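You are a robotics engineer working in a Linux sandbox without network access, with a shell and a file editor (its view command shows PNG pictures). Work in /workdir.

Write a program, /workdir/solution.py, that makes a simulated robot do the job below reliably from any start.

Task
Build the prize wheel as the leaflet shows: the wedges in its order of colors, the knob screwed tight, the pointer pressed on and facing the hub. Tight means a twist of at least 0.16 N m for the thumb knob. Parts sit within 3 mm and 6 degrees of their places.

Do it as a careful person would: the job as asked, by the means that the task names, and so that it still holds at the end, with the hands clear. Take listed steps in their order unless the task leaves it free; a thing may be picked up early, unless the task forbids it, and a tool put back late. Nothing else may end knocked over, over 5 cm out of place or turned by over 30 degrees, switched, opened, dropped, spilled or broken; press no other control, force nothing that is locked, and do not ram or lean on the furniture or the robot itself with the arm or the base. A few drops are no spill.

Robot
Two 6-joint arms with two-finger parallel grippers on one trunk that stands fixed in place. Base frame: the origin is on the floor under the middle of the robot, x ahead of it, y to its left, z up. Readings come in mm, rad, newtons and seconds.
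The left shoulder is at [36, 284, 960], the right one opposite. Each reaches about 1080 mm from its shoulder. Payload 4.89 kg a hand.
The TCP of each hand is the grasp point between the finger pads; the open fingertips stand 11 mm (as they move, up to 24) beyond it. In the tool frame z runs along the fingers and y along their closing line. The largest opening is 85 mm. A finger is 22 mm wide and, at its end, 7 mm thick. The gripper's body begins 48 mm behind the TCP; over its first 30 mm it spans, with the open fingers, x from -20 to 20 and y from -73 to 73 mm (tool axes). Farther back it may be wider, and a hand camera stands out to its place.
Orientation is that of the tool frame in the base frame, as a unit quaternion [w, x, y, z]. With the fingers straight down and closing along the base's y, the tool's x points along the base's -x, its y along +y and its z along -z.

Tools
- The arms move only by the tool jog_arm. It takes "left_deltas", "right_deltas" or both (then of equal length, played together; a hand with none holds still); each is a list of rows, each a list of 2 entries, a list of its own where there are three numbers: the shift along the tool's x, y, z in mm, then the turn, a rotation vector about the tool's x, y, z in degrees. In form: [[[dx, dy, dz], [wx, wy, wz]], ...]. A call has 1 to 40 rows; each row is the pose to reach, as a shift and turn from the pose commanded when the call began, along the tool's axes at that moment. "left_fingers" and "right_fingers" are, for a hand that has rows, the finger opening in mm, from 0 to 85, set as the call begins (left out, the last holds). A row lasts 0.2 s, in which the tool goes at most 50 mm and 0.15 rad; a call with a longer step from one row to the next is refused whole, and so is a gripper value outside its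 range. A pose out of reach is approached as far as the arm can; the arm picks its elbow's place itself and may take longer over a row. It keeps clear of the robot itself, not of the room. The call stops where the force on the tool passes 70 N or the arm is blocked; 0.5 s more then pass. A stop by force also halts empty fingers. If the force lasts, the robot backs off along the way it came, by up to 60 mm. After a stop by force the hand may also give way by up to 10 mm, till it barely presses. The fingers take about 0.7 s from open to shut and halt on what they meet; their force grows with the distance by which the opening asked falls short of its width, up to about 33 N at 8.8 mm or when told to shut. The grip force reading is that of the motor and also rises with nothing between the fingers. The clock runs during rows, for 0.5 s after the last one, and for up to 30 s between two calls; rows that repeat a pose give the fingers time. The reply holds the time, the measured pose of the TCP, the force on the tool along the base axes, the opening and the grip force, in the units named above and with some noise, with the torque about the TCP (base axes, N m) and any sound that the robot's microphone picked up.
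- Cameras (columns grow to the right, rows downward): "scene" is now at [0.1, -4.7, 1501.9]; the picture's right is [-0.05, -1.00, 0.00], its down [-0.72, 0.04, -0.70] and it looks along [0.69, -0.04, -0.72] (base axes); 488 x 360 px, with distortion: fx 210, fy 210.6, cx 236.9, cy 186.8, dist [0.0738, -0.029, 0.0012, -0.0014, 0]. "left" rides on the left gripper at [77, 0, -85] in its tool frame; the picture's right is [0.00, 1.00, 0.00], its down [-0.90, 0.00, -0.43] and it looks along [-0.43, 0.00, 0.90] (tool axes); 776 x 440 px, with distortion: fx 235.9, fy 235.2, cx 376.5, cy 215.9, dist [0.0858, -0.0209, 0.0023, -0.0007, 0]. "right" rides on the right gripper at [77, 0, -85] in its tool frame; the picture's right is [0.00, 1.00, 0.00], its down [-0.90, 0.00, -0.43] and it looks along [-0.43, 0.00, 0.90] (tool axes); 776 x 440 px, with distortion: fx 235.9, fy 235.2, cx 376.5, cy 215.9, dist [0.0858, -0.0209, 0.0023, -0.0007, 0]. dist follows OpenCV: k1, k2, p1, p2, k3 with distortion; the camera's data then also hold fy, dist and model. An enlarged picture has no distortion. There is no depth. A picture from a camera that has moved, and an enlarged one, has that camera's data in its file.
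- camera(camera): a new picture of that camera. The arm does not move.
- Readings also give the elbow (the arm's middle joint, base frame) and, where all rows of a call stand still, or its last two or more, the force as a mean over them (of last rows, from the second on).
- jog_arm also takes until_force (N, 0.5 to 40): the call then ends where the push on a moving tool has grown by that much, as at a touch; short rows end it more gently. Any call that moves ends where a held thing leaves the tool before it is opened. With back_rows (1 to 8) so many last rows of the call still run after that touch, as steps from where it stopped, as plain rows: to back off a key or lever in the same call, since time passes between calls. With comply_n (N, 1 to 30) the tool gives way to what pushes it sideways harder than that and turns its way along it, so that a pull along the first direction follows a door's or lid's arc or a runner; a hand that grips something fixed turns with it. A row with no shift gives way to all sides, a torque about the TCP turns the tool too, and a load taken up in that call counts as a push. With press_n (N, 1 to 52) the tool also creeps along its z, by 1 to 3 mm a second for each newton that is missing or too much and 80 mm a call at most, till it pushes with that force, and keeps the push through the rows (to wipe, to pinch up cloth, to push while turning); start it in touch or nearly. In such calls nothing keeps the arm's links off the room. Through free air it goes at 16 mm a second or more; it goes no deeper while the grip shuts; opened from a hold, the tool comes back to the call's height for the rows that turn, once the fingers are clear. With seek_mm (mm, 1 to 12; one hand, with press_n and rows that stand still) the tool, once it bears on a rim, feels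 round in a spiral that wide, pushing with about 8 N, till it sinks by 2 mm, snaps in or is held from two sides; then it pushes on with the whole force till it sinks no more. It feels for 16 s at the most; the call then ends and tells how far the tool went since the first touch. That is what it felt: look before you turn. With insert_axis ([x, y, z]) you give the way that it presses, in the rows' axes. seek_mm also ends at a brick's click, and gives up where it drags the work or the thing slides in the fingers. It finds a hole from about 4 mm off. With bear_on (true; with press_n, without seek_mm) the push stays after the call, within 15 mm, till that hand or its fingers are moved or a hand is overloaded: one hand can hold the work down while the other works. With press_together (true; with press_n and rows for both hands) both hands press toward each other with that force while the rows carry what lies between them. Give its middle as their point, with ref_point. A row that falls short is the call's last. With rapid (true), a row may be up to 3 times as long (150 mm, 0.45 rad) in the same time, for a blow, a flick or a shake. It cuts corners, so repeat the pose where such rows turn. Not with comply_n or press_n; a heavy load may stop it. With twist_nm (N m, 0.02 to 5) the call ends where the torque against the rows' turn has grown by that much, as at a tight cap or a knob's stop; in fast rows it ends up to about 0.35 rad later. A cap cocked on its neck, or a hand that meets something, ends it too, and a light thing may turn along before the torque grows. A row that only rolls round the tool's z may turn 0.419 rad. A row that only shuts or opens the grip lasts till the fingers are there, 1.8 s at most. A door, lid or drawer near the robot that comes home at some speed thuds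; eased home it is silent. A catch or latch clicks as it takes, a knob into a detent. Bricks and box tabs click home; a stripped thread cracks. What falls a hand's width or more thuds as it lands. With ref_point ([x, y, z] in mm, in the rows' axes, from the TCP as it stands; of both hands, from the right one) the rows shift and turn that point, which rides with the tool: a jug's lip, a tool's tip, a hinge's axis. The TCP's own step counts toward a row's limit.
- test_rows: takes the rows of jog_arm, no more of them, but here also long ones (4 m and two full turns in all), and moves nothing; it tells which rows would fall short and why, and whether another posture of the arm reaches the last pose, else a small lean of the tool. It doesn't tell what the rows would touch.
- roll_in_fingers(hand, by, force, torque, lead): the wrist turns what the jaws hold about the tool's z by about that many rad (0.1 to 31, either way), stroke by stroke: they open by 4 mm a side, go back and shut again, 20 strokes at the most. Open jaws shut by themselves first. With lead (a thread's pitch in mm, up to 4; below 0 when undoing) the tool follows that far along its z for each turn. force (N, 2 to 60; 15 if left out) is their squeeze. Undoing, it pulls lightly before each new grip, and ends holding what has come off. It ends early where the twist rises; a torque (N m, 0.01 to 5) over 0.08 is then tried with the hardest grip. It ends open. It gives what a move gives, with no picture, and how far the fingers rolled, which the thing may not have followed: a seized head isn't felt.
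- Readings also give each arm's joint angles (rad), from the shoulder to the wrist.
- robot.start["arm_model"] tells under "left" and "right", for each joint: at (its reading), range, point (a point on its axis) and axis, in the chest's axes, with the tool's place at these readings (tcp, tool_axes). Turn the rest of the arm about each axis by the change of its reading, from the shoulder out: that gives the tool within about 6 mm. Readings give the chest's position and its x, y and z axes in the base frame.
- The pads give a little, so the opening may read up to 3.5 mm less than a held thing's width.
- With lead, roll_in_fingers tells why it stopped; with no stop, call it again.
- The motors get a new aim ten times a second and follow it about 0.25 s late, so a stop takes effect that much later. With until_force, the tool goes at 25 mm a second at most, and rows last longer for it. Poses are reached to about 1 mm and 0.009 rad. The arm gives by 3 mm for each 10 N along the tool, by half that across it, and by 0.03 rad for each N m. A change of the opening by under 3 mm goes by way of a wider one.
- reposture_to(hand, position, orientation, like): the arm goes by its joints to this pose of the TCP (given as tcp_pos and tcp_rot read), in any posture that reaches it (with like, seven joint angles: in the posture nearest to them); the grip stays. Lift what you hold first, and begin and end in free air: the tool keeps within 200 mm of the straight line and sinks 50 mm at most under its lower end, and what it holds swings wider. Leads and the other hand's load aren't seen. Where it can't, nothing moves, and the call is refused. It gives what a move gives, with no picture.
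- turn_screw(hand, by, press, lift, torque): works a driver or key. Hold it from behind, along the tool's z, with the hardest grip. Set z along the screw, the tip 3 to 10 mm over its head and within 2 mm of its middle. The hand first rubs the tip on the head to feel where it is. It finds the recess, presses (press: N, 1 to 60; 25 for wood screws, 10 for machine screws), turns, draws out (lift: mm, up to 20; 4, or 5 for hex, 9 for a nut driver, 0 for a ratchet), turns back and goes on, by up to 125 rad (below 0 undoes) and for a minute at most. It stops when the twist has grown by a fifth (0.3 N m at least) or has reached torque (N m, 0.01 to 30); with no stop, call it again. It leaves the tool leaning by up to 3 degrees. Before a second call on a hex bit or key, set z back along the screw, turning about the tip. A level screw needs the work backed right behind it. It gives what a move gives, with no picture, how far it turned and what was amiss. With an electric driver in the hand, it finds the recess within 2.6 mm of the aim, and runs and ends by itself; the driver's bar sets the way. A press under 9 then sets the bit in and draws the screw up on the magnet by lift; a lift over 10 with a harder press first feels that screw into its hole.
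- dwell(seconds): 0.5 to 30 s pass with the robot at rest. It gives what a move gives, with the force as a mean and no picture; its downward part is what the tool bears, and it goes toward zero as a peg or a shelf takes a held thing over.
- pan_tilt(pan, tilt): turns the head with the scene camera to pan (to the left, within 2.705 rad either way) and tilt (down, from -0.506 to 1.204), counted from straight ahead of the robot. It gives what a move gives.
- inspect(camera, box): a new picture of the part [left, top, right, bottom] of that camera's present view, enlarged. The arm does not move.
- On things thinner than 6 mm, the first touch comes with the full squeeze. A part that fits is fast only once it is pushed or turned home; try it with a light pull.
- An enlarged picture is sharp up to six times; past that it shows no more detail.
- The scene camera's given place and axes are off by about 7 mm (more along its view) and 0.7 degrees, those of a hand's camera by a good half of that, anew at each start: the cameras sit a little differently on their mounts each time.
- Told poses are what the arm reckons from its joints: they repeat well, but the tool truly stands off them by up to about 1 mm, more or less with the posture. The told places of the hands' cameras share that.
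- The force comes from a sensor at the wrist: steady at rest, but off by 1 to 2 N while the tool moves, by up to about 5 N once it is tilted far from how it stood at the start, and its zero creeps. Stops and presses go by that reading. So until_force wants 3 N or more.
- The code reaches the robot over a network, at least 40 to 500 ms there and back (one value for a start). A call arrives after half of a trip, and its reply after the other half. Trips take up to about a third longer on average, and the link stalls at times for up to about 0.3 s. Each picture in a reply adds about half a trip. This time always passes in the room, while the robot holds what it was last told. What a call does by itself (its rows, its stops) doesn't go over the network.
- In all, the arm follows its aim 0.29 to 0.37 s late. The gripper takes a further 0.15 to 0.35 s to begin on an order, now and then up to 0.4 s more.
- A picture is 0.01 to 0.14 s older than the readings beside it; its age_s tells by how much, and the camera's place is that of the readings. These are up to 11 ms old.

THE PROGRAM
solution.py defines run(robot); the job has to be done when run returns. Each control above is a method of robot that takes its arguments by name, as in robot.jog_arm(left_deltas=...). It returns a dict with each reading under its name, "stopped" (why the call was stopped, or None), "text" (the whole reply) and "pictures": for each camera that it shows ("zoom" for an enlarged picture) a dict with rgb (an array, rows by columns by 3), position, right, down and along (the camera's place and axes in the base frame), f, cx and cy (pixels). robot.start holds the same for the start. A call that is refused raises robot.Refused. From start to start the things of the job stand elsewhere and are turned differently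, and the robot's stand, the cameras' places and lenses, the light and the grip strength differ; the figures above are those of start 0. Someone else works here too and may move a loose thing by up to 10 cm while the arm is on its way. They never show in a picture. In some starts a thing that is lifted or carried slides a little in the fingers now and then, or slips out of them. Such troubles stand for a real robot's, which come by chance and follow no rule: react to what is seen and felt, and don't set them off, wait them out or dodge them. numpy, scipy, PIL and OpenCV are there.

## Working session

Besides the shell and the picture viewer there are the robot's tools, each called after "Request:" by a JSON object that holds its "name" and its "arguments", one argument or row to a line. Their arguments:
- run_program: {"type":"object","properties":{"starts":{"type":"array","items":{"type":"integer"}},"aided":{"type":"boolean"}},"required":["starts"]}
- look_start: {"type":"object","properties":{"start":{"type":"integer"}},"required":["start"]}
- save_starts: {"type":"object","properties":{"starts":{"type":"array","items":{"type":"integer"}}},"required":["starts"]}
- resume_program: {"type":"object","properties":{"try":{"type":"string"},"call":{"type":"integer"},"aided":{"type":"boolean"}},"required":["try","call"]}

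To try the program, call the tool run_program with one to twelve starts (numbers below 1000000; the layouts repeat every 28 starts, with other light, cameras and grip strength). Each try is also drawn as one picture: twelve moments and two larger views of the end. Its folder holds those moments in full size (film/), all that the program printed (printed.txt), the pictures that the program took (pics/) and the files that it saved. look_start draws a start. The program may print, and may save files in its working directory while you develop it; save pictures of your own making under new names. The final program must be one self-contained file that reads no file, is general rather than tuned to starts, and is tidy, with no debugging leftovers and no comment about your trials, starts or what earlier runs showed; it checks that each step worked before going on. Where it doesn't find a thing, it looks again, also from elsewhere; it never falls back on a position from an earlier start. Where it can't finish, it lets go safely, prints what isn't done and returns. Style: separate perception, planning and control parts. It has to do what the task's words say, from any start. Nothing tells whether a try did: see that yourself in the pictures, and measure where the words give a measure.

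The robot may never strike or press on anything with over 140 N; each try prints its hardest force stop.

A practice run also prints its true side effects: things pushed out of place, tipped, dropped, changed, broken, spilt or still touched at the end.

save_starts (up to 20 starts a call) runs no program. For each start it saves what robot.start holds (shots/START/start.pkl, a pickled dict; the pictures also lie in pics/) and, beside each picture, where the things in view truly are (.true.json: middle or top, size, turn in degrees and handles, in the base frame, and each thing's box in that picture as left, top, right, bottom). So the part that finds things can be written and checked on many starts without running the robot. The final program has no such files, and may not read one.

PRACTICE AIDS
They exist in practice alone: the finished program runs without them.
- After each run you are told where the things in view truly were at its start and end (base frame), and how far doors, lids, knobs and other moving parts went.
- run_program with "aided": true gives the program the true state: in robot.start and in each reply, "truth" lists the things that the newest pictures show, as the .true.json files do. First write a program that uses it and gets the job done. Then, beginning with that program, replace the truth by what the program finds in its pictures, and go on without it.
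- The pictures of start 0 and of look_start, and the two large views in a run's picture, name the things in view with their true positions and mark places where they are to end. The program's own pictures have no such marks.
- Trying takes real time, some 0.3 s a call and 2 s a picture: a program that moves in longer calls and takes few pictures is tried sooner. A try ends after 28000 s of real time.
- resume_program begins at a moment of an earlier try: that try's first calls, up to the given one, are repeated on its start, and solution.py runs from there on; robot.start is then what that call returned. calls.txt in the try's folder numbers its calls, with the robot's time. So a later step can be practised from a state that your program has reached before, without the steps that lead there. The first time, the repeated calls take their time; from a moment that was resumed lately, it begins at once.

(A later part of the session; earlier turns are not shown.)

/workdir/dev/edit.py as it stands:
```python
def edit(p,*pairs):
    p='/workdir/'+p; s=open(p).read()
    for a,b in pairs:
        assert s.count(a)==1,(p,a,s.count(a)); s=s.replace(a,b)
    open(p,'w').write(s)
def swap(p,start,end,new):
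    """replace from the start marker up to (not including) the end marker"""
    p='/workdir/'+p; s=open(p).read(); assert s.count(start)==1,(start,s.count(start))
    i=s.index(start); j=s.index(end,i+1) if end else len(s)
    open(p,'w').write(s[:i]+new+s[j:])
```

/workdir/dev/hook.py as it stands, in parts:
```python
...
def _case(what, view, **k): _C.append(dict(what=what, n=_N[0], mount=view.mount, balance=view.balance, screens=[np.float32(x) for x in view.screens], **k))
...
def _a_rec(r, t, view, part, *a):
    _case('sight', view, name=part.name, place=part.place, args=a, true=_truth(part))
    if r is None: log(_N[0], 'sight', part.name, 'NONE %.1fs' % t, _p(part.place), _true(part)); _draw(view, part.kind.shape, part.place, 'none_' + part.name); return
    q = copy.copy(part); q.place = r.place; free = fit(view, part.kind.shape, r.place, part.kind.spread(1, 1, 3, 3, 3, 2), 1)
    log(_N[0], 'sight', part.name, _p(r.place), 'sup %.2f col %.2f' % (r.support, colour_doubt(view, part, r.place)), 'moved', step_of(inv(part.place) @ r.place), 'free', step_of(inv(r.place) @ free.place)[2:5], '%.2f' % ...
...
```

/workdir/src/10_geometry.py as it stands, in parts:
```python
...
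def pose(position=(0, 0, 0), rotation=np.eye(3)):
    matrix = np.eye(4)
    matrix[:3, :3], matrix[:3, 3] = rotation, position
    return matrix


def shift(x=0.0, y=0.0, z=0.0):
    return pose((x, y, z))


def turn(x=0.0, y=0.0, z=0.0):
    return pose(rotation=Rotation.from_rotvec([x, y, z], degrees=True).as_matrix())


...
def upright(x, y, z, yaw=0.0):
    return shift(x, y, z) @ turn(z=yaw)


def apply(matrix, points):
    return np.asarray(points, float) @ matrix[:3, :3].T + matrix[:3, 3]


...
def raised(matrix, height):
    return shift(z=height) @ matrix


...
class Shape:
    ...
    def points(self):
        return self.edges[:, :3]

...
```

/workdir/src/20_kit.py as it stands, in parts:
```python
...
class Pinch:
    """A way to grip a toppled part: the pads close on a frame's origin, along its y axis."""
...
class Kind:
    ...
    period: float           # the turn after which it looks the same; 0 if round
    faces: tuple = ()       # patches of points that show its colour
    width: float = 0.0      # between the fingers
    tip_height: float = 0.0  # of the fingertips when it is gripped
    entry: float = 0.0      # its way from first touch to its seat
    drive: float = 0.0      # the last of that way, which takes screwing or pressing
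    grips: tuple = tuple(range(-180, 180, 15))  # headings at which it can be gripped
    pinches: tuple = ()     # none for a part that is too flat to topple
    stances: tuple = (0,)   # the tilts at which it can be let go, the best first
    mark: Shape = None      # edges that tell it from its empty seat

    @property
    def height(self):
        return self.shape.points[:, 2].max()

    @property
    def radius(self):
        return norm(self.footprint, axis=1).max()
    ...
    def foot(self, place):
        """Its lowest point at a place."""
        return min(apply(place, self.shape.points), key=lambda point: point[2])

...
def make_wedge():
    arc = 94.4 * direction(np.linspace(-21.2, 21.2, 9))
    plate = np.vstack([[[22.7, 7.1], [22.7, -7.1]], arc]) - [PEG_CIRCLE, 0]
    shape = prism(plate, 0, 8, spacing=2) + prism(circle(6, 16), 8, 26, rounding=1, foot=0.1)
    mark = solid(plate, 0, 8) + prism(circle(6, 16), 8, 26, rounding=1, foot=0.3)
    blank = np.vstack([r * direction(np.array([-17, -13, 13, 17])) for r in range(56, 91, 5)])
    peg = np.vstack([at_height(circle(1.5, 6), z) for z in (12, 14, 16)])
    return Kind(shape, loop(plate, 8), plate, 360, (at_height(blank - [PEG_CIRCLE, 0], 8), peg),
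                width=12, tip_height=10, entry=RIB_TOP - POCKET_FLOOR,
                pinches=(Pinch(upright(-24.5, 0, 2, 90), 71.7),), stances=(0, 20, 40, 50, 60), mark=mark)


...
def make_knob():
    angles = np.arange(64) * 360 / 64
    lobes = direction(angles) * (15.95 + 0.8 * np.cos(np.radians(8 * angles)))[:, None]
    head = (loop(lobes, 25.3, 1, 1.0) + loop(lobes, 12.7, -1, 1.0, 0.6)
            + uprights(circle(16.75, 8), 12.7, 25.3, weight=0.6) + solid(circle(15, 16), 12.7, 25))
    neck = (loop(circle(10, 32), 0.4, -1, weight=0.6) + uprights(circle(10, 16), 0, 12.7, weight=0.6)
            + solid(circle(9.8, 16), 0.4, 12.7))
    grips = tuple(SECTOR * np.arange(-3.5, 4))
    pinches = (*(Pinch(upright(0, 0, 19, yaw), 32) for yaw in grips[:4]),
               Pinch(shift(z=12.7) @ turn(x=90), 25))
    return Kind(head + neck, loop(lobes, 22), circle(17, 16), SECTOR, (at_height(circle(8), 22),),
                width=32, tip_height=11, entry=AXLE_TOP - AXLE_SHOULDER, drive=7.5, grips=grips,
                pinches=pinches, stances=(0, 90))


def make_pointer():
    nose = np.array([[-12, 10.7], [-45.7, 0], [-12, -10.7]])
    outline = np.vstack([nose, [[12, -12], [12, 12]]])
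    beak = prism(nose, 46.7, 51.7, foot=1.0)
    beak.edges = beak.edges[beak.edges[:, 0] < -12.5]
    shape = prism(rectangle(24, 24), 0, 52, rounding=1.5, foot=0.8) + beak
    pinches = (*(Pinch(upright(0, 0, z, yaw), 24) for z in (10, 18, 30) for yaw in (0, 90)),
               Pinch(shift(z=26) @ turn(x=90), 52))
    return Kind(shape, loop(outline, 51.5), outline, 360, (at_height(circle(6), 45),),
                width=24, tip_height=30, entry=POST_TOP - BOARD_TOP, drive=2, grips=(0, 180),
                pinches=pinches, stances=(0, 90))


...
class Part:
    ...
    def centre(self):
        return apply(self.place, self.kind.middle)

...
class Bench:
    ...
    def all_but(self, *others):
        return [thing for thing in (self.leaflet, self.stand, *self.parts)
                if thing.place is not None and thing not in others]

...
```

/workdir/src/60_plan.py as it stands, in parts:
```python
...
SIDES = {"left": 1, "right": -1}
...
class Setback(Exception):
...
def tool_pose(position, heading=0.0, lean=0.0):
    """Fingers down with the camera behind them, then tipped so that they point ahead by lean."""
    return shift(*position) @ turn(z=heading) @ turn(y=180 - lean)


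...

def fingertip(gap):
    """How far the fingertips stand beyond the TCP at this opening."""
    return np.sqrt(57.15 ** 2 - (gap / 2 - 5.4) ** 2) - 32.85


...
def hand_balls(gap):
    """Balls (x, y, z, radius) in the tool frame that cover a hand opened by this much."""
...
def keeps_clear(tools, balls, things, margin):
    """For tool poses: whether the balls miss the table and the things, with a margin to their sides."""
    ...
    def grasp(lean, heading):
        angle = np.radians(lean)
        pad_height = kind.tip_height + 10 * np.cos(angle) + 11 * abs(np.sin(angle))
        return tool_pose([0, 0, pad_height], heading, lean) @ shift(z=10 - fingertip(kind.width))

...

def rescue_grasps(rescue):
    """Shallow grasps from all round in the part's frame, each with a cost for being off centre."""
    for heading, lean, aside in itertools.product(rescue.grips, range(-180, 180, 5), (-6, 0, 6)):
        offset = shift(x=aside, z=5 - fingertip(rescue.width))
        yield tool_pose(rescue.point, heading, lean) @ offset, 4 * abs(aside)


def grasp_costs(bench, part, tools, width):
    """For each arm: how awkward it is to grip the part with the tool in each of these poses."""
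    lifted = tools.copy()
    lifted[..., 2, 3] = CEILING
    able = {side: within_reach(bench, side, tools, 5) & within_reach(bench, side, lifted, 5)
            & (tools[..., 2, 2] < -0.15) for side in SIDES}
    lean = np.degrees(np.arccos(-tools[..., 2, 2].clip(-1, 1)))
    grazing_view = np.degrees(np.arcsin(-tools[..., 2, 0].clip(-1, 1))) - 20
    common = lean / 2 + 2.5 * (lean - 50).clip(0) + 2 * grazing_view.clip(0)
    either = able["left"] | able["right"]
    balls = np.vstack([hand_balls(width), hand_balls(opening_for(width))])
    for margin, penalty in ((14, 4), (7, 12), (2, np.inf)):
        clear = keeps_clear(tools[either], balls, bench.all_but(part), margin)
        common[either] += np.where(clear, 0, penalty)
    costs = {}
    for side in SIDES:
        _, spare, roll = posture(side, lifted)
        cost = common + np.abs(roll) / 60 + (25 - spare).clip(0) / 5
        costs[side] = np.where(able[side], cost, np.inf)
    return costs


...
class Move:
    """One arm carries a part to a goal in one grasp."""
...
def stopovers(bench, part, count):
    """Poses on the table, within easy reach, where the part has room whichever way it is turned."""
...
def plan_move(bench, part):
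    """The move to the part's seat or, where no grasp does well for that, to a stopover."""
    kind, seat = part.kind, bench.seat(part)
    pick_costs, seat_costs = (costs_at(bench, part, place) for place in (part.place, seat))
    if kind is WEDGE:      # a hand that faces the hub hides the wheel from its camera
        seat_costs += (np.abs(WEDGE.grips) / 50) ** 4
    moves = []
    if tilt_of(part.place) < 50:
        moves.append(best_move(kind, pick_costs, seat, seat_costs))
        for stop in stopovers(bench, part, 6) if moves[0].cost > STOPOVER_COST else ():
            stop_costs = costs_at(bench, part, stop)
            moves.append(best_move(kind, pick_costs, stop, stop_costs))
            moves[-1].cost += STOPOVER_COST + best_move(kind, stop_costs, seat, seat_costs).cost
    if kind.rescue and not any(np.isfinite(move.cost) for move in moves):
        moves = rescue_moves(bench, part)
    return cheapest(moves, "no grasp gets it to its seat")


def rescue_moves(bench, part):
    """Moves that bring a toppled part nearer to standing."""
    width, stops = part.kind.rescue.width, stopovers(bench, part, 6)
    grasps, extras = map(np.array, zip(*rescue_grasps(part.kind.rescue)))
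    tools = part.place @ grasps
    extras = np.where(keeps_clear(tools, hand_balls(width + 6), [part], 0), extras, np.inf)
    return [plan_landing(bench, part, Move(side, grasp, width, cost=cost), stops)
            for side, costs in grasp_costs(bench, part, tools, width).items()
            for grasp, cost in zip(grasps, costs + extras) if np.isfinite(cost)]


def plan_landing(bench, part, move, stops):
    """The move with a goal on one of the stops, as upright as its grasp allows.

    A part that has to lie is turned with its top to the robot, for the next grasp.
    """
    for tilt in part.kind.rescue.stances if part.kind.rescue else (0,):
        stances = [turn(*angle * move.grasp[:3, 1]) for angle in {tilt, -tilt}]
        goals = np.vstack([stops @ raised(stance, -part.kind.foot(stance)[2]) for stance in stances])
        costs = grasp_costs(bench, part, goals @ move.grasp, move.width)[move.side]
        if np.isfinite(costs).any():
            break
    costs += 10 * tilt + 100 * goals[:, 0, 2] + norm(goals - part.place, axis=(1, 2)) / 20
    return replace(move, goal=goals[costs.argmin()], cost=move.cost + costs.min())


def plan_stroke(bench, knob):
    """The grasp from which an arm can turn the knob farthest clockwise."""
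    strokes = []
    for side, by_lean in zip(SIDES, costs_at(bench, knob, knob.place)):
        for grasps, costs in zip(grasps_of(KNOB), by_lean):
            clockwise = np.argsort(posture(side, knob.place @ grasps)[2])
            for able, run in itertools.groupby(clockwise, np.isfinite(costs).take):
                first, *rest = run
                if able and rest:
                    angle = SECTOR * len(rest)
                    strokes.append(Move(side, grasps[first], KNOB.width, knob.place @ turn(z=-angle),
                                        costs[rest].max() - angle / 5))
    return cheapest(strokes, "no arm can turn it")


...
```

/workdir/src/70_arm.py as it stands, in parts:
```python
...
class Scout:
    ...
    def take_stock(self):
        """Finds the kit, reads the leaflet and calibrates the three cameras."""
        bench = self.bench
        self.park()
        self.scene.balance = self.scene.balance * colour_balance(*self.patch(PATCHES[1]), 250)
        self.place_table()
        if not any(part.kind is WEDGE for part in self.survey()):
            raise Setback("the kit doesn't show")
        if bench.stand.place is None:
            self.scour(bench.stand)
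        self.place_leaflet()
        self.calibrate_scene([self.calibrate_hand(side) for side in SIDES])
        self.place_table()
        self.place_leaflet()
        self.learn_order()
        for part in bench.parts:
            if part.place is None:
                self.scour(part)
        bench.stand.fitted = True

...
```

```bash
cd /workdir && cat src/80_build.py; cat dev/hook.py; cat dev/x_stress.py; cat build.py
```

```text
ATTEMPTS = 6
TIGHT_TWIST, FULL_TWIST = 0.2, 0.38     # N m; safely over the 0.16 that counts as tight
PRESS_FORCE, PULL_FORCE = 15.0, 3.0


class Builder:
    """Carries out the leaflet's steps."""

    def __init__(self, robot):
        self.troubles = (Setback, robot.Refused)
        self.bench = Bench()
        self.scout = Scout(robot, self.bench)

    def build(self):
        bench = self.bench
        try:
            self.persist("kit", self.scout.take_stock)
            self.fit_up_to(bench.wedges[-1])
            self.persist("wheel", self.review_wedges)
            self.fit_up_to(bench.pointer)
        except self.troubles as trouble:
            print(f"Giving up: {trouble}")
        self.withdraw()
        missing = ", ".join(part.name for part in bench.loose)
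        print(f"Not fitted: {missing}" if missing else "The prize wheel is complete.")

    def fit_up_to(self, last):
        parts = self.bench.parts
        for part in parts[:parts.index(last) + 1]:
            if not part.fitted:
                self.persist(part.name, functools.partial(self.install, part),
                             functools.partial(self.regroup, part))
                print(f"Fitted: {part.name}")

    def persist(self, subject, step, recover=None):
        for attempt in range(ATTEMPTS):
            try:
                if attempt and recover:
                    recover()
                return step()
            except self.troubles as trouble:
                print(f"Trouble with the {subject}: {trouble}")
        raise Setback(f"{ATTEMPTS} attempts with the {subject} failed")

    def regroup(self, part):
        """Empties the hands and finds out where everything is now."""
        for arm in self.scout.arms.values():
            self.empty(arm)
        last = part.place
        self.scout.survey()
        self.scout.look_over()
        hints = [part.place] * (part.place is not last) + [last, self.bench.seat(part)]
        self.scout.scour(part, hints)

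    def review_wedges(self):
        """Looks the wedges over before the cover locks them in. A doubtful one counts as loose."""
        arm = self.scout.look_over()
        for wedge in self.bench.wedges:
            with contextlib.suppress(Setback):
                self.scout.sight(arm, wedge)
                if norm(self.offset(wedge)) < 3:
                    wedge.place = self.bench.seat(wedge)
                    continue
            print(f"The {wedge.name} needs a closer look")
            wedge.place, wedge.fitted = None, False

    def withdraw(self):
        for arm in self.scout.arms.values():
            try:
                self.empty(arm)
                arm.travel(rest_pose(arm.side), 85)
            except self.troubles as trouble:
                print(f"The {arm.side} hand could not withdraw: {trouble}")

    def empty(self, arm):
        part = arm.load
        if part and not self.is_on(part):
            move = Move(arm.side, inv(arm.hold), arm.width)
            landing = plan_landing(self.bench, part, move, stopovers(self.bench, part, 20))
            self.set_down(arm, cheapest([landing], "there is no room to set it down").goal)
        elif part or arm.reading("grasp_force") > 2:
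            arm.release()

    def install(self, part):
        if part.place is None:
            self.scout.scour(part, [self.bench.seat(part)])
        if not self.is_on(part):
            arm, goal = self.fetch(part)
            self.insert(arm, part, goal)
            self.leave_on(arm, part)
        if part.kind is KNOB:
            self.screw(part)
        if part.kind is POINTER:
            self.press_home(part)
        self.accept(part)

    def accept(self, part):
        if not self.is_on(part):
            raise Setback("it doesn't sit right")
        part.place, part.fitted = self.bench.seat(part) @ turn(z=self.offset(part)[5]), True

    def offset(self, part):
        """The part's shift and turn from its seat."""
        return step_of(inv(part.kind.twin(self.bench.seat(part), part.place)) @ part.place)

    def is_on(self, part):
        """Whether the part sits in its place, or has only to be screwed or pressed home."""
        offset = self.offset(part)
        aside, height, tilt, yaw = norm(offset[:2]), offset[2], norm(offset[3:5]), abs(offset[5])
        if part.kind is WEDGE:
            return aside < 2.5 and abs(height) < 1.5 and tilt < 1.8 and yaw < 3
        threaded = aside < 6    # so near, the axle or the post runs through it and centres it
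        return threaded and -3 < height < part.kind.drive + 2 and tilt < 3 and (yaw < 5 or part.kind is KNOB)

    def approach(self, part, plan):
        """Brings an open hand round the part, looking first. Gives the arm and the planned move."""
        hover = hover_for(part.kind)
        for _ in range(3):
            move, expected = plan(self.bench, part), part.place
            arm = self.scout.take_arm(move.side)
            arm.travel(raised(expected @ move.grasp, hover), opening_for(move.width))
            self.scout.sight(arm, part)
            if norm(step_of(inv(expected) @ part.place)) < 5:
                arm.move(raised(part.place @ move.grasp, hover - 18))
                if arm.lower(part.place @ move.grasp) > 2:
                    raise Setback("the fingers met something")
                return arm, move
        raise Setback("it doesn't stay put")

    def fetch(self, part):
        """Picks the part up in a grasp that serves at its seat. Gives the arm and the goal."""
        for _ in range(5):
            arm, move = self.approach(part, plan_move)
            arm.seize(part, move.width)
            if not arm.probe(raised(arm.aim, 12)):
                arm.release()
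                raise Setback("it doesn't lift freely")
            if apart(move.goal, self.bench.seat(part)) < 1:
                return arm, move.goal
            self.set_down(arm, move.goal)
        raise Setback("no grasp gets it to its seat")

    def set_down(self, arm, goal):
        arm.travel(raised(goal @ inv(arm.hold), 15))
        arm.lower(goal @ inv(arm.hold), stride=3, beyond=8)
        self.let_go(arm, arm.load, back=40)

    def let_go(self, arm, part, back=0):
        """Opens, draws the fingers back, rises and looks where the part has stayed."""
        arm.release()
        if back:
            arm.move(arm.aim @ shift(z=-back))
        arm.move(raised(arm.aim, hover_for(part.kind) - back / 2))
        self.scout.sight(arm, part, 15 + back / 2)

    def leave_on(self, arm, part):
        """Lets go of a part on its seat, and checks by eye that it is on."""
        self.let_go(arm, part)
        if part.kind is not DISC:
            self.scout.sight_work(arm, part)
        if not self.is_on(part):
            raise Setback("it doesn't sit right")

    def insert(self, arm, part, goal):
        """Lines the held part up over its seat by eye, and slides it down by feel."""
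        def home():
            return part.kind.twin(self.bench.seat(part), goal) @ inv(arm.hold)

        def line_up(go, height, tolerance):
            for _ in range(4):
                expected = home()
                go(raised(expected, height))
                self.scout.sight_load(arm)
                if part.kind is not DISC:   # which hides the stand
                    self.scout.sight_work(arm, part)
                if norm(step_of(inv(expected) @ home())) < tolerance:
                    return
            raise Setback("it can't be lined up")

        line_up(arm.travel, max(part.kind.entry + 18, 38), 8)
        for attempt in range(3):
            line_up(arm.move, part.kind.entry + 9, 3)
            arm.move(raised(home(), part.kind.entry + 6))
            seeks = attempt // 2 if part.kind is WEDGE else 2     # a seek would turn the wheel along
            if self.slide_down(arm, home()[2, 3] + part.kind.drive, seeks):
                return
        raise Setback("it doesn't go down to its seat")

    def slide_down(self, arm, z, seeks):
        """Lowers the tool to a height, feeling round where it catches. Tells whether it got there."""
        slack = max(1.8, arm.load.kind.entry / 8)   # a part well down the axle drops the rest
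        for caught in range(seeks + 1):
            if caught:
                arm.feel_round()
            if arm.lower(raised(arm.aim, z - arm.aim[2, 3]), stride=3, beyond=2.5) < slack:
                return True
        return False

    def press_home(self, pointer):
        """Presses the pointer on, tries it with a light pull and presses again."""
        arm, _ = self.approach(pointer, plan_move)
        arm.seize(pointer, POINTER.width)
        arm.lower(arm.aim, stride=1, beyond=14, force=PRESS_FORCE)
        loose = arm.probe(raised(arm.aim, 6), stride=0.2, force=PULL_FORCE)
        arm.lower(arm.aim, stride=1, beyond=20, force=PRESS_FORCE)
        self.leave_on(arm, pointer)
        if loose:
            raise Setback("it came off at a light pull")

    def screw(self, knob):
        for _ in range(8):
            self.run_down(knob)
            if self.tighten(knob):
                if self.offset(knob)[2] > 2.5:
                    raise Setback("it binds before it is down")
                return
        raise Setback("it doesn't get tight")

    def run_down(self, knob):
        """Turns the knob in long strokes with a light grip, till it resists or should be down."""
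        arm, stroke = self.approach(knob, plan_stroke)
        angle = SECTOR * (round(-yaw_of(inv(knob.place) @ stroke.goal) / SECTOR) % 8)
        stride = 23 if tilt_of(stroke.grasp) > 178 else 12
        axle, start = pose(knob.place[:3, 3]), arm.aim
        while True:
            arm.seize(knob, KNOB.width, gap=KNOB.width - 4)
            turning = helix(start, axle, angle, stride)
            if not arm.follow(turning, rapid=True, twist_nm=0.1) or self.offset(knob)[2] < -1.5:
                break
            arm.release()
            back = [raised(tool, -THREAD_PITCH * angle / 360) for tool in [*turning[-2::-1], start]]
            arm.follow(back, rapid=True)
            start = back[-1]
        self.let_go(arm, knob)

    def tighten(self, knob):
        """Turns on in small steps with the hardest grip. Tells whether the knob got tight."""
        arm, _ = self.approach(knob, plan_stroke)
        axle, twists = knob.place[:3, 3], []
        arm.jog([arm.aim] * 4)
        idle = arm.twist_about(axle)
        arm.seize(knob, KNOB.width)
        for tool in helix(arm.aim, pose(axle), SECTOR, 2.5):
            arm.jog([tool] * 4)
            twists.append(arm.twist_about(axle) - idle)
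            if twists[-1] > FULL_TWIST:
                break
        self.leave_on(arm, knob)
        print(f"The knob took a twist of {max(twists):.2f} N m")
        return twists[-1] > FULL_TWIST or np.median(twists) > TIGHT_TWIST


def run(robot):
    Builder(robot).build()


# ---------------- development hook ----------------
import pickle, time, traceback, sys, base64, zlib
np.set_printoptions(precision=1, suppress=True, linewidth=200)
_OFF = {'stand': -20, 'wedge': 24.5, 'pointer': 17}
_T = {}; _N = [0]; _LOG = []; _B = []
_print = print
def log(*a): _LOG.append(' '.join(str(x) for x in a))
def print(*a): log('##', *a); (None if str(a[0]).startswith(('Fitted', 'Leaflet')) else _print(_N[0], *a))
def _flush(): pickle.dump(_C, open('cases.pkl', 'wb')); open('log.txt', 'w').write('\n'.join(_LOG) + '\n')
def _truth(part):
    for n, t in _T.items():
        if part.name in n and 'centre' in t: return upright(*t['centre'][:2], t['foot_top_z'][0], t['yaw']) @ shift(_OFF.get(n.split()[1], 0)), t.get('tilt')
def _true(part):
    t = _truth(part)
    return 'err %s tilt %s' % (step_of(inv(part.kind.twin(t[0], part.place)) @ part.place), t[1]) if t else ''
def _p(M): return '%s y%.1f t%.1f' % (M[:3, 3], yaw_of(M), tilt_of(M))
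class _Robot:
    def __init__(s, r): s.r = r; s.start = dict(r.start); s.Refused = r.Refused
    def __getattr__(s, name):
        def call(**k):
            r = getattr(s.r, name)(**k); _N[0] += 1
            tr = r.get('truth')
            for t in (tr['things'] if isinstance(tr, dict) else tr) if tr else ():
                o = _T.get(t['name']); _T[t['name']] = t
                if o and 'centre' in t and _B and norm(np.subtract(o['centre'], t['centre'])) > 12 and t['centre'][2] < 770 and not (_B[0].bench.loose and _B[0].bench.loose[0].name in t['name']): print('TRUTH moved', t['name'], o['centre'], t['centre'])
            if name == 'jog_arm':
                d = 'left' if 'left_deltas' in k else 'right'
                log('  %d %.0fs %s n%d' % (_N[0], r['time'], d[0], len(k[d + '_deltas'])), ' '.join('%s=%s' % (a.split('_')[a.endswith('fingers')], b) for a, b in k.items() if 'deltas' not in a and 'axis' not in a),
                    np.array(r[d + '_tcp_pos']), 'F', np.array(r[d + '_wrist_force']), 'Mz', r[d + '_wrist_torque'][2], 'g', r[d + '_finger_gap'], r[d + '_grasp_force'], 'j6 %.0f' % np.degrees(r[d + '_joint angles'][-1]), r.get('heard') or '', (r['stopped'] or '').replace('the force on the tool changed by as much as was asked', 'TOUCH').replace('stopped in ', '').split(';')[0][:110])
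            return r
        return call
def _draw(view, shape, place, tag):
    img = np.ascontiguousarray(view.image[:, :, ::-1]).astype(np.uint8); m = Matches(view, shape, place, 1)
    for p, o in zip(m.pixels, m.pair(0, m.tolerance)[1] / m.weights): cv2.circle(img, tuple(np.round(p * 8).astype(int).tolist()), 12, (255, 255, 0) if o > .5 else (255, 0, 255), -1, cv2.LINE_AA, 3)
    cv2.imwrite('o%03d_%s.jpg' % (_N[0], tag.replace(' ', '_')), img)
_C = []
def _case(what, view, **k): _C.append(dict(what=what, n=_N[0], mount=view.mount, balance=view.balance, screens=[np.float32(x) for x in view.screens], **k))
def _wrap(owner, name, after):
    old = owner[name] if isinstance(owner, dict) else getattr(owner, name)
    def new(*a, **k):
        t = time.process_time(); r = old(*a, **k); after(r, time.process_time() - t, *a); return r
    owner.__setitem__(name, new) if isinstance(owner, dict) else setattr(owner, name, new)
def _a_rec(r, t, view, part, *a):
    _case('sight', view, name=part.name, place=part.place, args=a, true=_truth(part))
    if r is None: log(_N[0], 'sight', part.name, 'NONE %.1fs' % t, _p(part.place), _true(part)); _draw(view, part.kind.shape, part.place, 'none_' + part.name); return
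    q = copy.copy(part); q.place = r.place; free = fit(view, part.kind.shape, r.place, part.kind.spread(1, 1, 3, 3, 3, 2), 1)
    log(_N[0], 'sight', part.name, _p(r.place), 'sup %.2f col %.2f' % (r.support, colour_doubt(view, part, r.place)), 'moved', step_of(inv(part.place) @ r.place), 'free', step_of(inv(r.place) @ free.place)[2:5], '%.2f' % free.support, _true(q), '%.1fs' % t); _draw(view, part.kind.shape, r.place, part.name)
def _a_grp(r, t, view, group, z):
    q = copy.copy(group[0]); q.place = r.place; _case('group', view, group=[(p.name, p.place) for p in group], z=z, true=_truth(q))
    log(_N[0], 'group', q.name, _p(r.place), 'sup %.2f' % r.support, 'moved', (r.place - group[0].place)[:2, 3], '%.1f' % yaw_of(inv(group[0].place) @ r.place), _true(q), '%.1fs' % t); _draw(view, shape_of(group, group[0].place), r.place, 'group')
def _a_mea(r, t, view, kind, tool, hold):
    name = [p.name for p in _B[0].bench.parts if p.kind is kind][0]; _case('load', view, name=name, tool=tool, hold=hold)
    log(_N[0], 'load', step_of(inv(tool @ hold) @ r.place), 'sup %.2f' % r.support); _draw(view, kind.shape, r.place, 'load')
def _a_on(r, t, b, part):
    if norm(b.offset(part)[:2]) < 15: log('is_on', part.name, r, b.offset(part))
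def _a_low(r, t, *a): log('      left %.1f' % r)
def _a_cal(r, t, *a): log('calib', np.round(step_of(r[0]), 2).tolist(), 'loss %.2f %.1fs' % (r[2], t))
def _a_sur(r, t, sc, *a):
    log('survey %.1fs' % t, 'missing', [p.name for p in sc.bench.loose if p not in r])
    for p, s in r.items(): log('   ', p.name, _p(p.place), 'sup %.2f merit %.2f doubt %.2f' % (s.support, s.merit, doubt(s, p)), _true(p))
def _state(*a):
    b = _B[0]; B = b.bench
    st = dict(parts={p.name: (p.place, p.fitted, B.pockets.get(p)) for p in [B.leaflet, B.stand] + B.parts}, table=B.table, order=[w.name for w in B.wedges], n=_N[0],
              eyes={e.name: {k: (v.__dict__ if k == 'lens' else v) for k, v in e.__dict__.items() if k != 'robot'} for e in [b.scout.scene] + [x.eye for x in b.scout.arms.values()]})
    pickle.dump(st, open('state%03d.pkl' % _N[0], 'wb')); log('STATE', _N[0]); _flush()
def _a_stock(r, t, sc):
    log('stock', 'table', sc.bench.table, 'leaflet', _p(sc.bench.leaflet.place), 'bal', sc.scene.balance, [a.eye.balance for a in sc.arms.values()])
    for p in sc.bench.all_but(sc.bench.leaflet): log('   ', p.name, _p(p.place), _true(p))
    _state()
def _a_plan(r, t, b, part): log('plan', part.name, r.side, 'lean %.0f head %.0f cost %.0f' % (np.degrees(np.arctan2(-r.grasp[2, 0], -r.grasp[2, 2])), bearing(r.grasp[:2, 1]) - 90, r.cost), _p(r.goal), '%.1fs' % t)
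G = globals()
for _n, _f in (('recognise', _a_rec), ('recognise_group', _a_grp), ('measure_held', _a_mea), ('calibrate', _a_cal), ('plan_move', _a_plan), ('plan_stroke', _a_plan)): _wrap(G, _n, _f)
_wrap(Scout, 'survey', _a_sur); _wrap(Scout, 'take_stock', _a_stock); _wrap(Builder, 'install', _state); _wrap(Builder, 'is_on', _a_on); _wrap(Arm, 'lower', _a_low)
RESUME = None
def extra(b): pass
def run(robot):
    R = _Robot(robot); t0 = time.time()
    if RESUME:
        st = pickle.loads(zlib.decompress(base64.b64decode(RESUME))); _N[0] = st['n']
        R.start = dict(R.dwell(seconds=0.5)); R.start['pictures'] = {n: R.camera(camera=n)['pictures'][n] for n in st['eyes']}
    b = Builder(R); _B.append(b)
    if RESUME:
        B = b.bench; B.table = st['table']; B.wedges.sort(key=lambda w: st['order'].index(w.name))
        for p in [B.leaflet, B.stand] + B.parts:
            p.place, p.fitted, k = st['parts'][p.name]
            if k is not None: B.pockets[p] = k
        for e in [b.scout.scene] + [x.eye for x in b.scout.arms.values()]: e.mount, e.balance = st['eyes'][e.name]['mount'], st['eyes'][e.name]['balance']
        b.scout.take_stock = lambda: None
    try: extra(b); b.build()
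    except Exception: print(traceback.format_exc()[-900:])
    finally: _print('calls', _N[0], 'cpu %.0f wall %.0f' % (time.process_time(), time.time() - t0)); _flush()

ATTEMPTS = 9
def extra(b):
    B, S = b.bench, b.scout; rng = np.random.default_rng(int(S.scene.lens.focal[0] * 100))
    left = {p: {WEDGE: int(rng.random() < .6), DISC: 2, KNOB: 3, POINTER: 3}.get(p.kind, 1) for p in B.parts}
    follow = Arm.follow
    def dropping(arm, tools, gap=None, **o):
        part = arm.load
        if part and not o and left[part] and len(tools) > 8 and apart(tools[-1] @ arm.hold, B.seat(part)) < 5:
            left[part] -= 1; k = int(rng.integers(1, len(tools)))
            follow(arm, tools[:k]); arm.load = None
            follow(arm, (tools[k:] + tools[-1:] * 3)[:4], arm.width + 4); part.place = arm.pose @ arm.hold
            arm.look(widened(part.corners, 200)); S.scene.look(widened(part.corners, 400)); T, tilt = _truth(part)
            print('DROP', part.name, 'from %.0f' % (part.place[2, 3] - 740), 'went %.0f' % apart(T, part.place), 'z %.0f' % (T[2, 3] - 740), 'tilt', tilt)
            raise Setback('')
        return follow(arm, tools, gap, **o)
    Arm.follow = dropping
    persist = b.persist
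    def lenient(subject, *a):
        try: persist(subject, *a)
        except Setback as e:
            print('FAILED', e)
            if subject in ('kit', 'collar', 'disc'): raise
            lost = [p for p in B.parts if p.name == subject][0]; lost.fitted = True; lost.place = B.seat(lost)
    b.persist = lenient
_print2 = print
def print(*a): log('##', *a) if str(a[0]).endswith(': ') else _print2(*a)
"""python3 build.py [final | dev [state.pkl] [extra.py]]"""
import sys,glob,base64,zlib
s=''.join(open(f).read() for f in sorted(glob.glob('/workdir/src/*.py')))
if sys.argv[1]=='dev':
    s+=open('/workdir/dev/hook.py').read()
    for a in sys.argv[2:]:
        s+='\nRESUME = %r\n'%base64.b64encode(zlib.compress(open(a,'rb').read())) if a.endswith('.pkl') else open(a).read()
open('/workdir/solution.py','w').write(s); compile(s,'solution.py','exec'); print(s.count('\n'),'lines')
```

```bash
cd /workdir && cat dev/t1.py; cat dev/r1.py; cat dev/q1.py; cat dev/cs.py; cat dev/edit.py
```

```text
from cs import *
exec(src('10','20','30','40')); G=globals()
def bench_at(run,n):
    f=[f for f in sorted(glob.glob('/workdir/runs/%s/state*.pkl'%run)) if int(f[-7:-4])<=n][-1]; st=pickle.load(open(f,'rb')); B=Bench(); B.table=st['table']
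    for p in [B.leaflet,B.stand]+B.parts:
        p.place,p.fitted,k=st['parts'][p.name]
        if k is not None: B.pockets[p]=k
    return B
def run_case(c,out=None):
    B=bench_at(c['run'],c['n']); p=[p for p in B.parts if p.name==c['name']][0]; p.place=c['place']; v=view_of(G,c); t=time.time()
    r=recognise(v,B,p,c['args'][0],True); T=c['true'][0]; mid=apply(T,[*p.kind.middle[:2],0]); mid[2]=max(mid[2],740)+13; vis=v.lens.covers(v.project(mid),25)
    d=norm(apply(r.place,p.kind.middle)[:2]-mid[:2]) if r else -1
    if out is not None:
        img=draw(G,v,p.kind.shape,r.place,'') if r else np.ascontiguousarray(v.image[:,:,::-1]).astype(np.uint8)
        cv2.putText(img,'%s %d'%(c['run'][9:],c['n']),(4,30),0,1,(0,255,255),2)
        sp=paint_spots(v,B,p,p.centre)
        for q in sp: cv2.circle(img,tuple(v.project(q).astype(int).tolist()),6,(0,255,255),2)
        if sp:
            f=PaintField(v,B,p,sp[0],26).values; img[-159:,:159]=cv2.resize(np.uint8(f*127+128),(159,159),interpolation=0)[...,None]
        out.append(img)
    return vis,d,r,time.time()-t
if __name__=='__main__':
    out=[]
    for a in sys.argv[1:]:
        s,ns=a.split(':')
        for c in cases('016_start'+s if len(s)<4 else s):
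            if c['what']=='sight' and str(c['n']) in ns.split(','):
                vis,d,r,t=run_case(c,out); print(s,c['n'],c['name'],'true',c['true'][1],'vis',vis,'d %.0f'%d,r and 't%.0f sup %.2f mis %.2f foot %.0f'%(tilt_of(r.place),r.support,r.clarity,G[c['name'].split()[-1].upper()].foot(r.place)[2]),'%.0fs'%t)
    mont(out,'/tmp/m.png',6,.36)
from p1 import *
rng=np.random.default_rng(1)
ST={'pointer':[turn(x=90),turn(x=-90),turn(y=90),turn(x=180)],'knob':[turn(x=90)@turn(z=22.5),turn(x=65)@turn(z=22.5),turn(x=180),turn(x=90)],'purple wedge':[turn(y=-162),turn(z=21)@turn(x=-143)@turn(z=-21)]}
for s in map(int,sys.argv[1:]):
  b0=tbench(s)
  for name,stances in ST.items():
    out=[]; t0=time.time()
    for st in stances:
        b=copy.copy(b0); b=tbench(s); p=[q for q in b.parts if q.name==name][0]
        for q in b.parts[:b.parts.index(p)]: q.place=b.seat(q); q.fitted=True
        P=upright(*p.place[:2,3],740,rng.uniform(0,360))@st; p.place=raised(P,740-p.kind.foot(P)[2])
        try: out.append(play(b,p,{k:rest_pose(k) for k in SIDES}))
        except Setback as e: out.append('FAIL t%d %s'%(tilt_of(p.place),e))
    print(s,name,'%.0fs'%(time.time()-t0),' | '.join(out))
print(W)
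from cs import *
exec(src('10','20','30','40')); G=globals()
B=Bench(); P={p.name:p for p in [B.stand]+B.parts}
for s in map(int,sys.argv[1:]):
  R={}
  for c in cases('013_start%d'%s):
    if c['what']!='sight' or not c['true'] or c['n']<45 or len(c['args'][1])>1 or c['n']>450: continue
    p=P[c['name']]
    if p.kind is WEDGE and p.name[0] not in 'b': continue
    p.place=c['place']; v=view_of(G,c); r=recognise(v,p,c['args'][0],c['args'][2])
    if r is None: print(s,c['n'],p.name,'NONE',norm(c['true'][0][:3,3]-c['place'][:3,3])); continue
    e=step_of(inv(p.kind.twin(c['true'][0],r.place))@r.place); R.setdefault(p.name,[]).append([norm(e[:2]),abs(e[2]),norm(e[3:5]),abs(e[5]),-r.support*100])
  print(s,' '.join('%s %s'%(k[:3],np.max(v,0)) for k,v in R.items()).replace('  ',' ').replace('  ',' '))
from util import *
import pickle,os,re,time
np.set_printoptions(precision=1,suppress=True,linewidth=200)
def cases(run):
    d='/workdir/runs/'+run
    ns=[int(l.split()[0]) for l in open(d+'/calls.txt') if 'inspect' in l]; fs=sorted(glob.glob(d+'/pics/*_zoom.png'),key=lambda f:int(os.path.basename(f).split('_')[0]))
    F=dict(zip(ns,fs))
    for c in pickle.load(open(d+'/cases.pkl','rb')):
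        c['f']=F.get(c['n']); c['run']=run
        if c['f']: yield c
def view_of(G,c):
    return G['View'](load(c['f']),c['mount'],c['balance']).behind([np.float64(s) for s in c['screens']])
def draw(G,v,shape,place,txt=''):
    img=np.ascontiguousarray(v.image[:,:,::-1]).astype(np.uint8); m=G['Matches'](v,shape,place,1)
    a=m.pair(np.zeros(len(m.points)),m.tolerance)[1]/m.weights
    for p,o in zip(m.pixels,a): cv2.circle(img,tuple(np.round(p*8).astype(int).tolist()),12,(255,255,0) if o>.5 else (255,0,255),-1,cv2.LINE_AA,3)
    cv2.putText(img,txt,(4,20),0,.7,(0,255,255),2); return img
def edit(p,*pairs):
    p='/workdir/'+p; s=open(p).read()
    for a,b in pairs:
        assert s.count(a)==1,(p,a,s.count(a)); s=s.replace(a,b)
    open(p,'w').write(s)
def swap(p,start,end,new):
    """replace from the start marker up to (not including) the end marker"""
    p='/workdir/'+p; s=open(p).read(); assert s.count(start)==1,(start,s.count(start))
    i=s.index(start); j=s.index(end,i+1) if end else len(s)
    open(p,'w').write(s[:i]+new+s[j:])
```

```bash
cd /workdir/dev && cat p1.py && python3 - <<'EOF'
from edit import *
edit('src/20_kit.py',
("    stances: tuple = (0,)   # the tilts at which it can be let go, the best first\n",
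 "    stances: tuple = ()     # attitudes other than upright in which it can be let go\n"),
("""                pinches=(Pinch(upright(-24.5, 0, 2, 90), 71.7),), stances=(0, 20, 40, 50, 60), mark=mark)""",
 """                pinches=(Pinch(upright(-24.5, 0, 2, 90), 71.7),), mark=mark,
                stances=tuple(turn(x=way * tilt) for tilt in (20, 40, 50, 60) for way in (1, -1)))"""),
("""drive=7.5, grips=grips,
                pinches=pinches, stances=(0, 90))""","""drive=7.5, grips=grips,
                pinches=pinches, stances=tuple(turn(x=90) @ turn(z=yaw) for yaw in grips))"""),
("""grips=(0, 180),
                pinches=pinches, stances=(0, 90))""","""grips=(0, 180),
                pinches=pinches, stances=(turn(x=90), turn(x=-90), turn(y=90)))"""))
swap('src/60_plan.py','def rescue_grasps(rescue):','def grasp_costs(','''def grasps_for(pinch):
    """Shallow grasps from all round in the part's frame, and their costs for being off centre."""
    options = list(itertools.product((0, 180), range(-180, 180, 5), (-6, 0, 6)))
    back = 5 - fingertip(pinch.width)
    grasps = [pinch.frame @ tool_pose([0, 0, 0], heading, lean) @ shift(x=aside, z=back)
              for heading, lean, aside in options]
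    return np.array(grasps), 4 * np.abs(options)[:, 2]


''')
edit('src/60_plan.py',("    if kind.rescue and not any(","    if not any("))
swap('src/60_plan.py','def rescue_moves(bench, part):','def plan_stroke(','''def rescue_moves(bench, part):
    """Moves that bring a toppled part nearer to standing, or at least into the open."""
    stops = stopovers(bench, part, 6)
    for pinch in part.kind.pinches:
        grasps, extras = grasps_for(pinch)
        tools = part.place @ grasps
        fits = keeps_clear(tools, hand_balls(pinch.width + 6), [part], 0)
        for side, costs in grasp_costs(bench, part, tools, pinch.width).items():
            for k in np.flatnonzero(fits & np.isfinite(costs)):
                move = Move(side, grasps[k], pinch.width, cost=costs[k] + extras[k])
                yield plan_landing(bench, part, move, stops)


def plan_landing(bench, part, move, stops):
    """The move with a goal on one of the stops, as upright as its grasp allows.

    A part that has to lie is turned with its top to the robot, for the next grasp.
    """
    for tilt, stances in itertools.groupby([pose(), *part.kind.stances], tilt_of):
        goals = [stops @ raised(stance, -part.kind.foot(stance)[2])
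                 for stance in stances if points_down(stance @ move.grasp)]
        goals = np.reshape(goals, (-1, 4, 4))
        costs = grasp_costs(bench, part, goals @ move.grasp, move.width)[move.side]
        costs += 10 * tilt + 100 * goals[:, 0, 2] + norm(goals - part.place, axis=(1, 2)) / 20
        if np.isfinite(costs).any():
            return replace(move, goal=goals[costs.argmin()], cost=move.cost + costs.min())
    return replace(move, cost=np.inf)


''')
edit('src/60_plan.py',("""            & (tools[..., 2, 2] < -0.15) for side in SIDES}""","""            & points_down(tools) for side in SIDES}"""),
("""def fingertip(gap):""","""def points_down(tools):
    return tools[..., 2, 2] < -0.15


def fingertip(gap):"""),
("        moves = rescue_moves(bench, part)\n","        moves = rescue_moves(bench, part)\n"))
edit('src/20_kit.py',("""        return min(apply(place, self.shape.points), key=lambda point: point[2])""","""        points = apply(place, self.shape.points)
        return points[points[:, 2].argmin()]"""))
EOF
time python3 r1.py 0 9
```

```text
from util import *
import time,pickle,os
exec(src('10','20','30','40','60'))
np.set_printoptions(precision=1,suppress=True,linewidth=160)
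OFF={'stand':-20,'wedge':24.5,'pointer':17}
def tplace(t): return upright(*t['centre'][:2],740,t['yaw'])@shift(OFF.get(t['name'].split()[1],0))
def tbench(s):
    T=truth(s); b=Bench()
    for p in [b.stand]+b.parts:
        p.place=tplace([t for n,t in T.items() if p.name in n][0])
    b.leaflet.place=pickle.load(open('/workdir/dev/leaf.pkl','rb'))[s]
    b.table=find_table(View(load(f'/workdir/shots/{s}/pics/000_scene')),[830,0])
    o='yellow blue white red orange black green purple'.split()
    b.wedges.sort(key=lambda w:o.index(w.name.split()[0])); b.pockets={w:135-45*k for k,w in enumerate(b.wedges)}
    return b
W=[0,0,0]
def play(b,p,at):
    txt=''
    for k in range(5):
        m=plan_move(b,p); seat=b.seat(p); final=apart(m.goal,seat)<1
        txt+=' %s%d'%(m.side[0].upper(),round(180-tilt_of(p.place@m.grasp)))
        if tilt_of(p.place)>10: txt+='>%d(t%d)'%(round(180-tilt_of(m.goal@m.grasp)),round(tilt_of(m.goal)))
        s1,s2=at[m.side],raised(p.place@m.grasp,12)
        r=plan_route(b,m.side,s1,raised(p.place@m.grasp,hover_for(p.kind)),hand_balls(opening_for(m.width)))
        balls=np.vstack([hand_balls(m.width),load_balls(p.kind,inv(m.grasp))])
        r2=plan_route(b,m.side,s2,raised(m.goal@m.grasp,max(p.kind.entry+18,38) if final else 15),balls,p)
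        for q in ([s1]+r,[s2]+r2):
            for a,c in zip(q,q[1:]): e=step_of(inv(a)@c); W[0]=max(W[0],norm(e[3:])); W[1]=max(W[1],norm(e[:3]))
        W[2]+=len(r)+len(r2); at.update({k:rest_pose(k) for k in SIDES}); at[m.side]=raised(r2[-1],30)
        if os.environ.get('V'): print(p.name,[int((t@inv(m.grasp))[2,3]-740) for t in r2])
        p.place=seat if final else m.goal
        if not final and tilt_of(p.place)<65: p.place=upright(*p.place[:2,3],740,yaw_of(p.place))
        if final: p.fitted=True; return txt
    return txt+' NOT DONE'
if __name__=='__main__':
  for s in map(int,sys.argv[1:]) if sys.argv[1:] else range(28):
    b=tbench(s); t0=time.time(); out=[]; at={k:rest_pose(k) for k in SIDES}; W[:]=0,0,0
    for p in b.parts:
        try: txt=play(b,p,at)
        except Setback as e: txt=' FAIL '+str(e); p.place=b.seat(p); p.fitted=True
        if txt!=(' R0' if p.kind is WEDGE else ' L0'): out.append(p.name[:3]+txt)
    print(s,'%.0fs'%(time.time()-t0),np.array(W),' | '.join(out))
0 pointer 78s  L50>40(t0) R0 |  L50>40(t0) R0 |  L50>40(t0) R0 |  L40>50(t90) L40>50(t0) R0
0 knob 47s  L3>3(t90) L40>50(t0) L0 |  L10>55(t0) L0 |  L20>70(t90) L40>50(t0) L0 |  L30>70(t0) L0
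0 purple wedge 6s  R48>75(t60) R0 |  R37>70(t40) R0
9 pointer 39s  L40>50(t0) L30 |  L50>40(t0) R30 |  L40>50(t0) R20 |  L40>50(t90) L40>50(t0) L30
9 knob 37s  L3>3(t90) L40>50(t0) L5 |  L15>50(t0) L5 |  L40>50(t90) L40>50(t0) L5 |  L0>22(t90) L40>50(t0) L5
9 purple wedge 2s FAIL t162 no grasp gets it to its seat |  R46>60(t40) L5
[np.float64(7.1752397998859445), np.float64(39.791765938902955), 1930]
real	3m30.022s
user	3m29.148s
sys	0m0.426s
```

```bash
cd /workdir/dev && python3 - <<'EOF'
from edit import *
edit('src/20_kit.py',("for tilt in (20, 40, 50, 60) for","for tilt in (20, 40, 50, 60, 145) for"))
swap('src/60_plan.py','def rescue_moves(bench, part):','def plan_landing(','''def rescue_moves(bench, part):
    """Moves that bring a toppled part nearer to standing, or at least into the open."""
    moves = []
    for pinch in part.kind.pinches:
        grasps, extras = grasps_for(pinch)
        tools = part.place @ grasps
        fits = keeps_clear(tools, hand_balls(pinch.width + 6), [part], 0)
        for side, costs in grasp_costs(bench, part, tools, pinch.width).items():
            moves += [Move(side, grasps[k], pinch.width, cost=costs[k] + extras[k])
                      for k in np.flatnonzero(fits & np.isfinite(costs))]
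    moves.sort(key=lambda move: move.cost + lean_costs(move.grasp))
    stops = stopovers(bench, part, 6)
    return [plan_landing(bench, part, move, stops) for move in moves[:50]]


''')
edit('src/60_plan.py',("""    lean = np.degrees(np.arccos(-tools[..., 2, 2].clip(-1, 1)))
    grazing_view = np.degrees(np.arcsin(-tools[..., 2, 0].clip(-1, 1))) - 20
    common = lean / 2 + 2.5 * (lean - 50).clip(0) + 2 * grazing_view.clip(0)
    either = able["left"] | able["right"]
""","""    common, either = lean_costs(tools), able["left"] | able["right"]
"""),
("def grasp_costs(",'''def lean_costs(tools):
    lean = np.degrees(np.arccos(-tools[..., 2, 2].clip(-1, 1)))
    grazing_view = np.degrees(np.arcsin(-tools[..., 2, 0].clip(-1, 1))) - 20
    return lean / 2 + 2.5 * (lean - 50).clip(0) + 2 * grazing_view.clip(0)


def grasp_costs('''))
edit('dev/hook.py',("def _a_rec(r, t, view, part, *a):","def _a_rec(r, t, view, bench, part, *a):"),
 ("_case('sight', view, name=part.name,","_case('sight', view, things={p.name: (p.place, p.fitted) for p in bench.all_but()}, table=bench.table, name=part.name,"))
EOF
time python3 r1.py 0 9 & 
time python3 t1.py 13:220,222,619,621,774,776 15:499,638,642 19:527,550,556 22:700,702,706,709,783,785; wait
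```

```text
0 pointer 7s  L50>40(t0) R0 |  L50>40(t0) R0 |  L50>40(t0) R0 |  L45>45(t90) L40>50(t0) R0
0 knob 12s  L3>3(t90) L40>50(t0) L0 |  L10>55(t0) L0 |  L20>70(t90) L40>50(t0) L0 |  L30>70(t0) L0
0 purple wedge 7s  R48>75(t60) R0 |  R37>70(t40) R0
9 pointer 6s  L40>50(t0) L30 |  L50>40(t0) R30 |  L40>50(t0) R20 |  L40>50(t90) L40>50(t0) L30
9 knob 13s  L3>3(t90) L40>50(t0) L5 |  L15>50(t0) L5 |  L40>50(t90) L40>50(t0) L5 |  L0>22(t90) L40>50(t0) L5
9 purple wedge 3s FAIL t162 no grasp gets it to its seat |  R46>60(t40) L5
[np.float64(7.1752397998859445), np.float64(39.791765938902955), 1928]
13 220 white wedge true 144 vis True d -1 None 12s
13 222 white wedge true 144 vis False d -1 None 4s
13 619 knob true 94 vis True d 21 t97 sup 0.64 mis -0.38 foot 754 17s
13 621 knob true 94 vis True d 1 t94 sup 0.79 mis -0.65 foot 785 6s
13 774 pointer true 90 vis True d -1 None 10s
13 776 pointer true 90 vis True d -1 None 5s
15 499 knob true 94 vis False d -1 None 7s
15 638 pointer true 90 vis False d -1 None 7s
15 642 pointer true 90 vis False d -1 None 3s
19 527 knob true 66 vis True d -1 None 14s
19 550 knob true 66 vis True d -1 None 14s
19 556 knob true 66 vis False d -1 None 10s
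22 700 pointer true 90 vis True d 2 t90 sup 0.86 mis -0.76 foot 755 9s
22 702 pointer true 90 vis True d 7 t90 sup 0.97 mis -0.60 foot 740 6s
22 706 pointer true 90 vis True d 1 t89 sup 0.78 mis -0.77 foot 760 5s
22 709 pointer true 90 vis True d 5 t81 sup 0.80 mis -0.64 foot 740 5s
22 783 pointer true 90 vis True d 1 t89 sup 0.77 mis -0.76 foot 757 9s
22 785 pointer true 90 vis True d 1 t90 sup 0.87 mis -0.84 foot 760 5s
real	0m48.067s
user	0m43.226s
sys	0m0.289s

real	2m29.565s
user	3m39.198s
sys	0m6.567s
```

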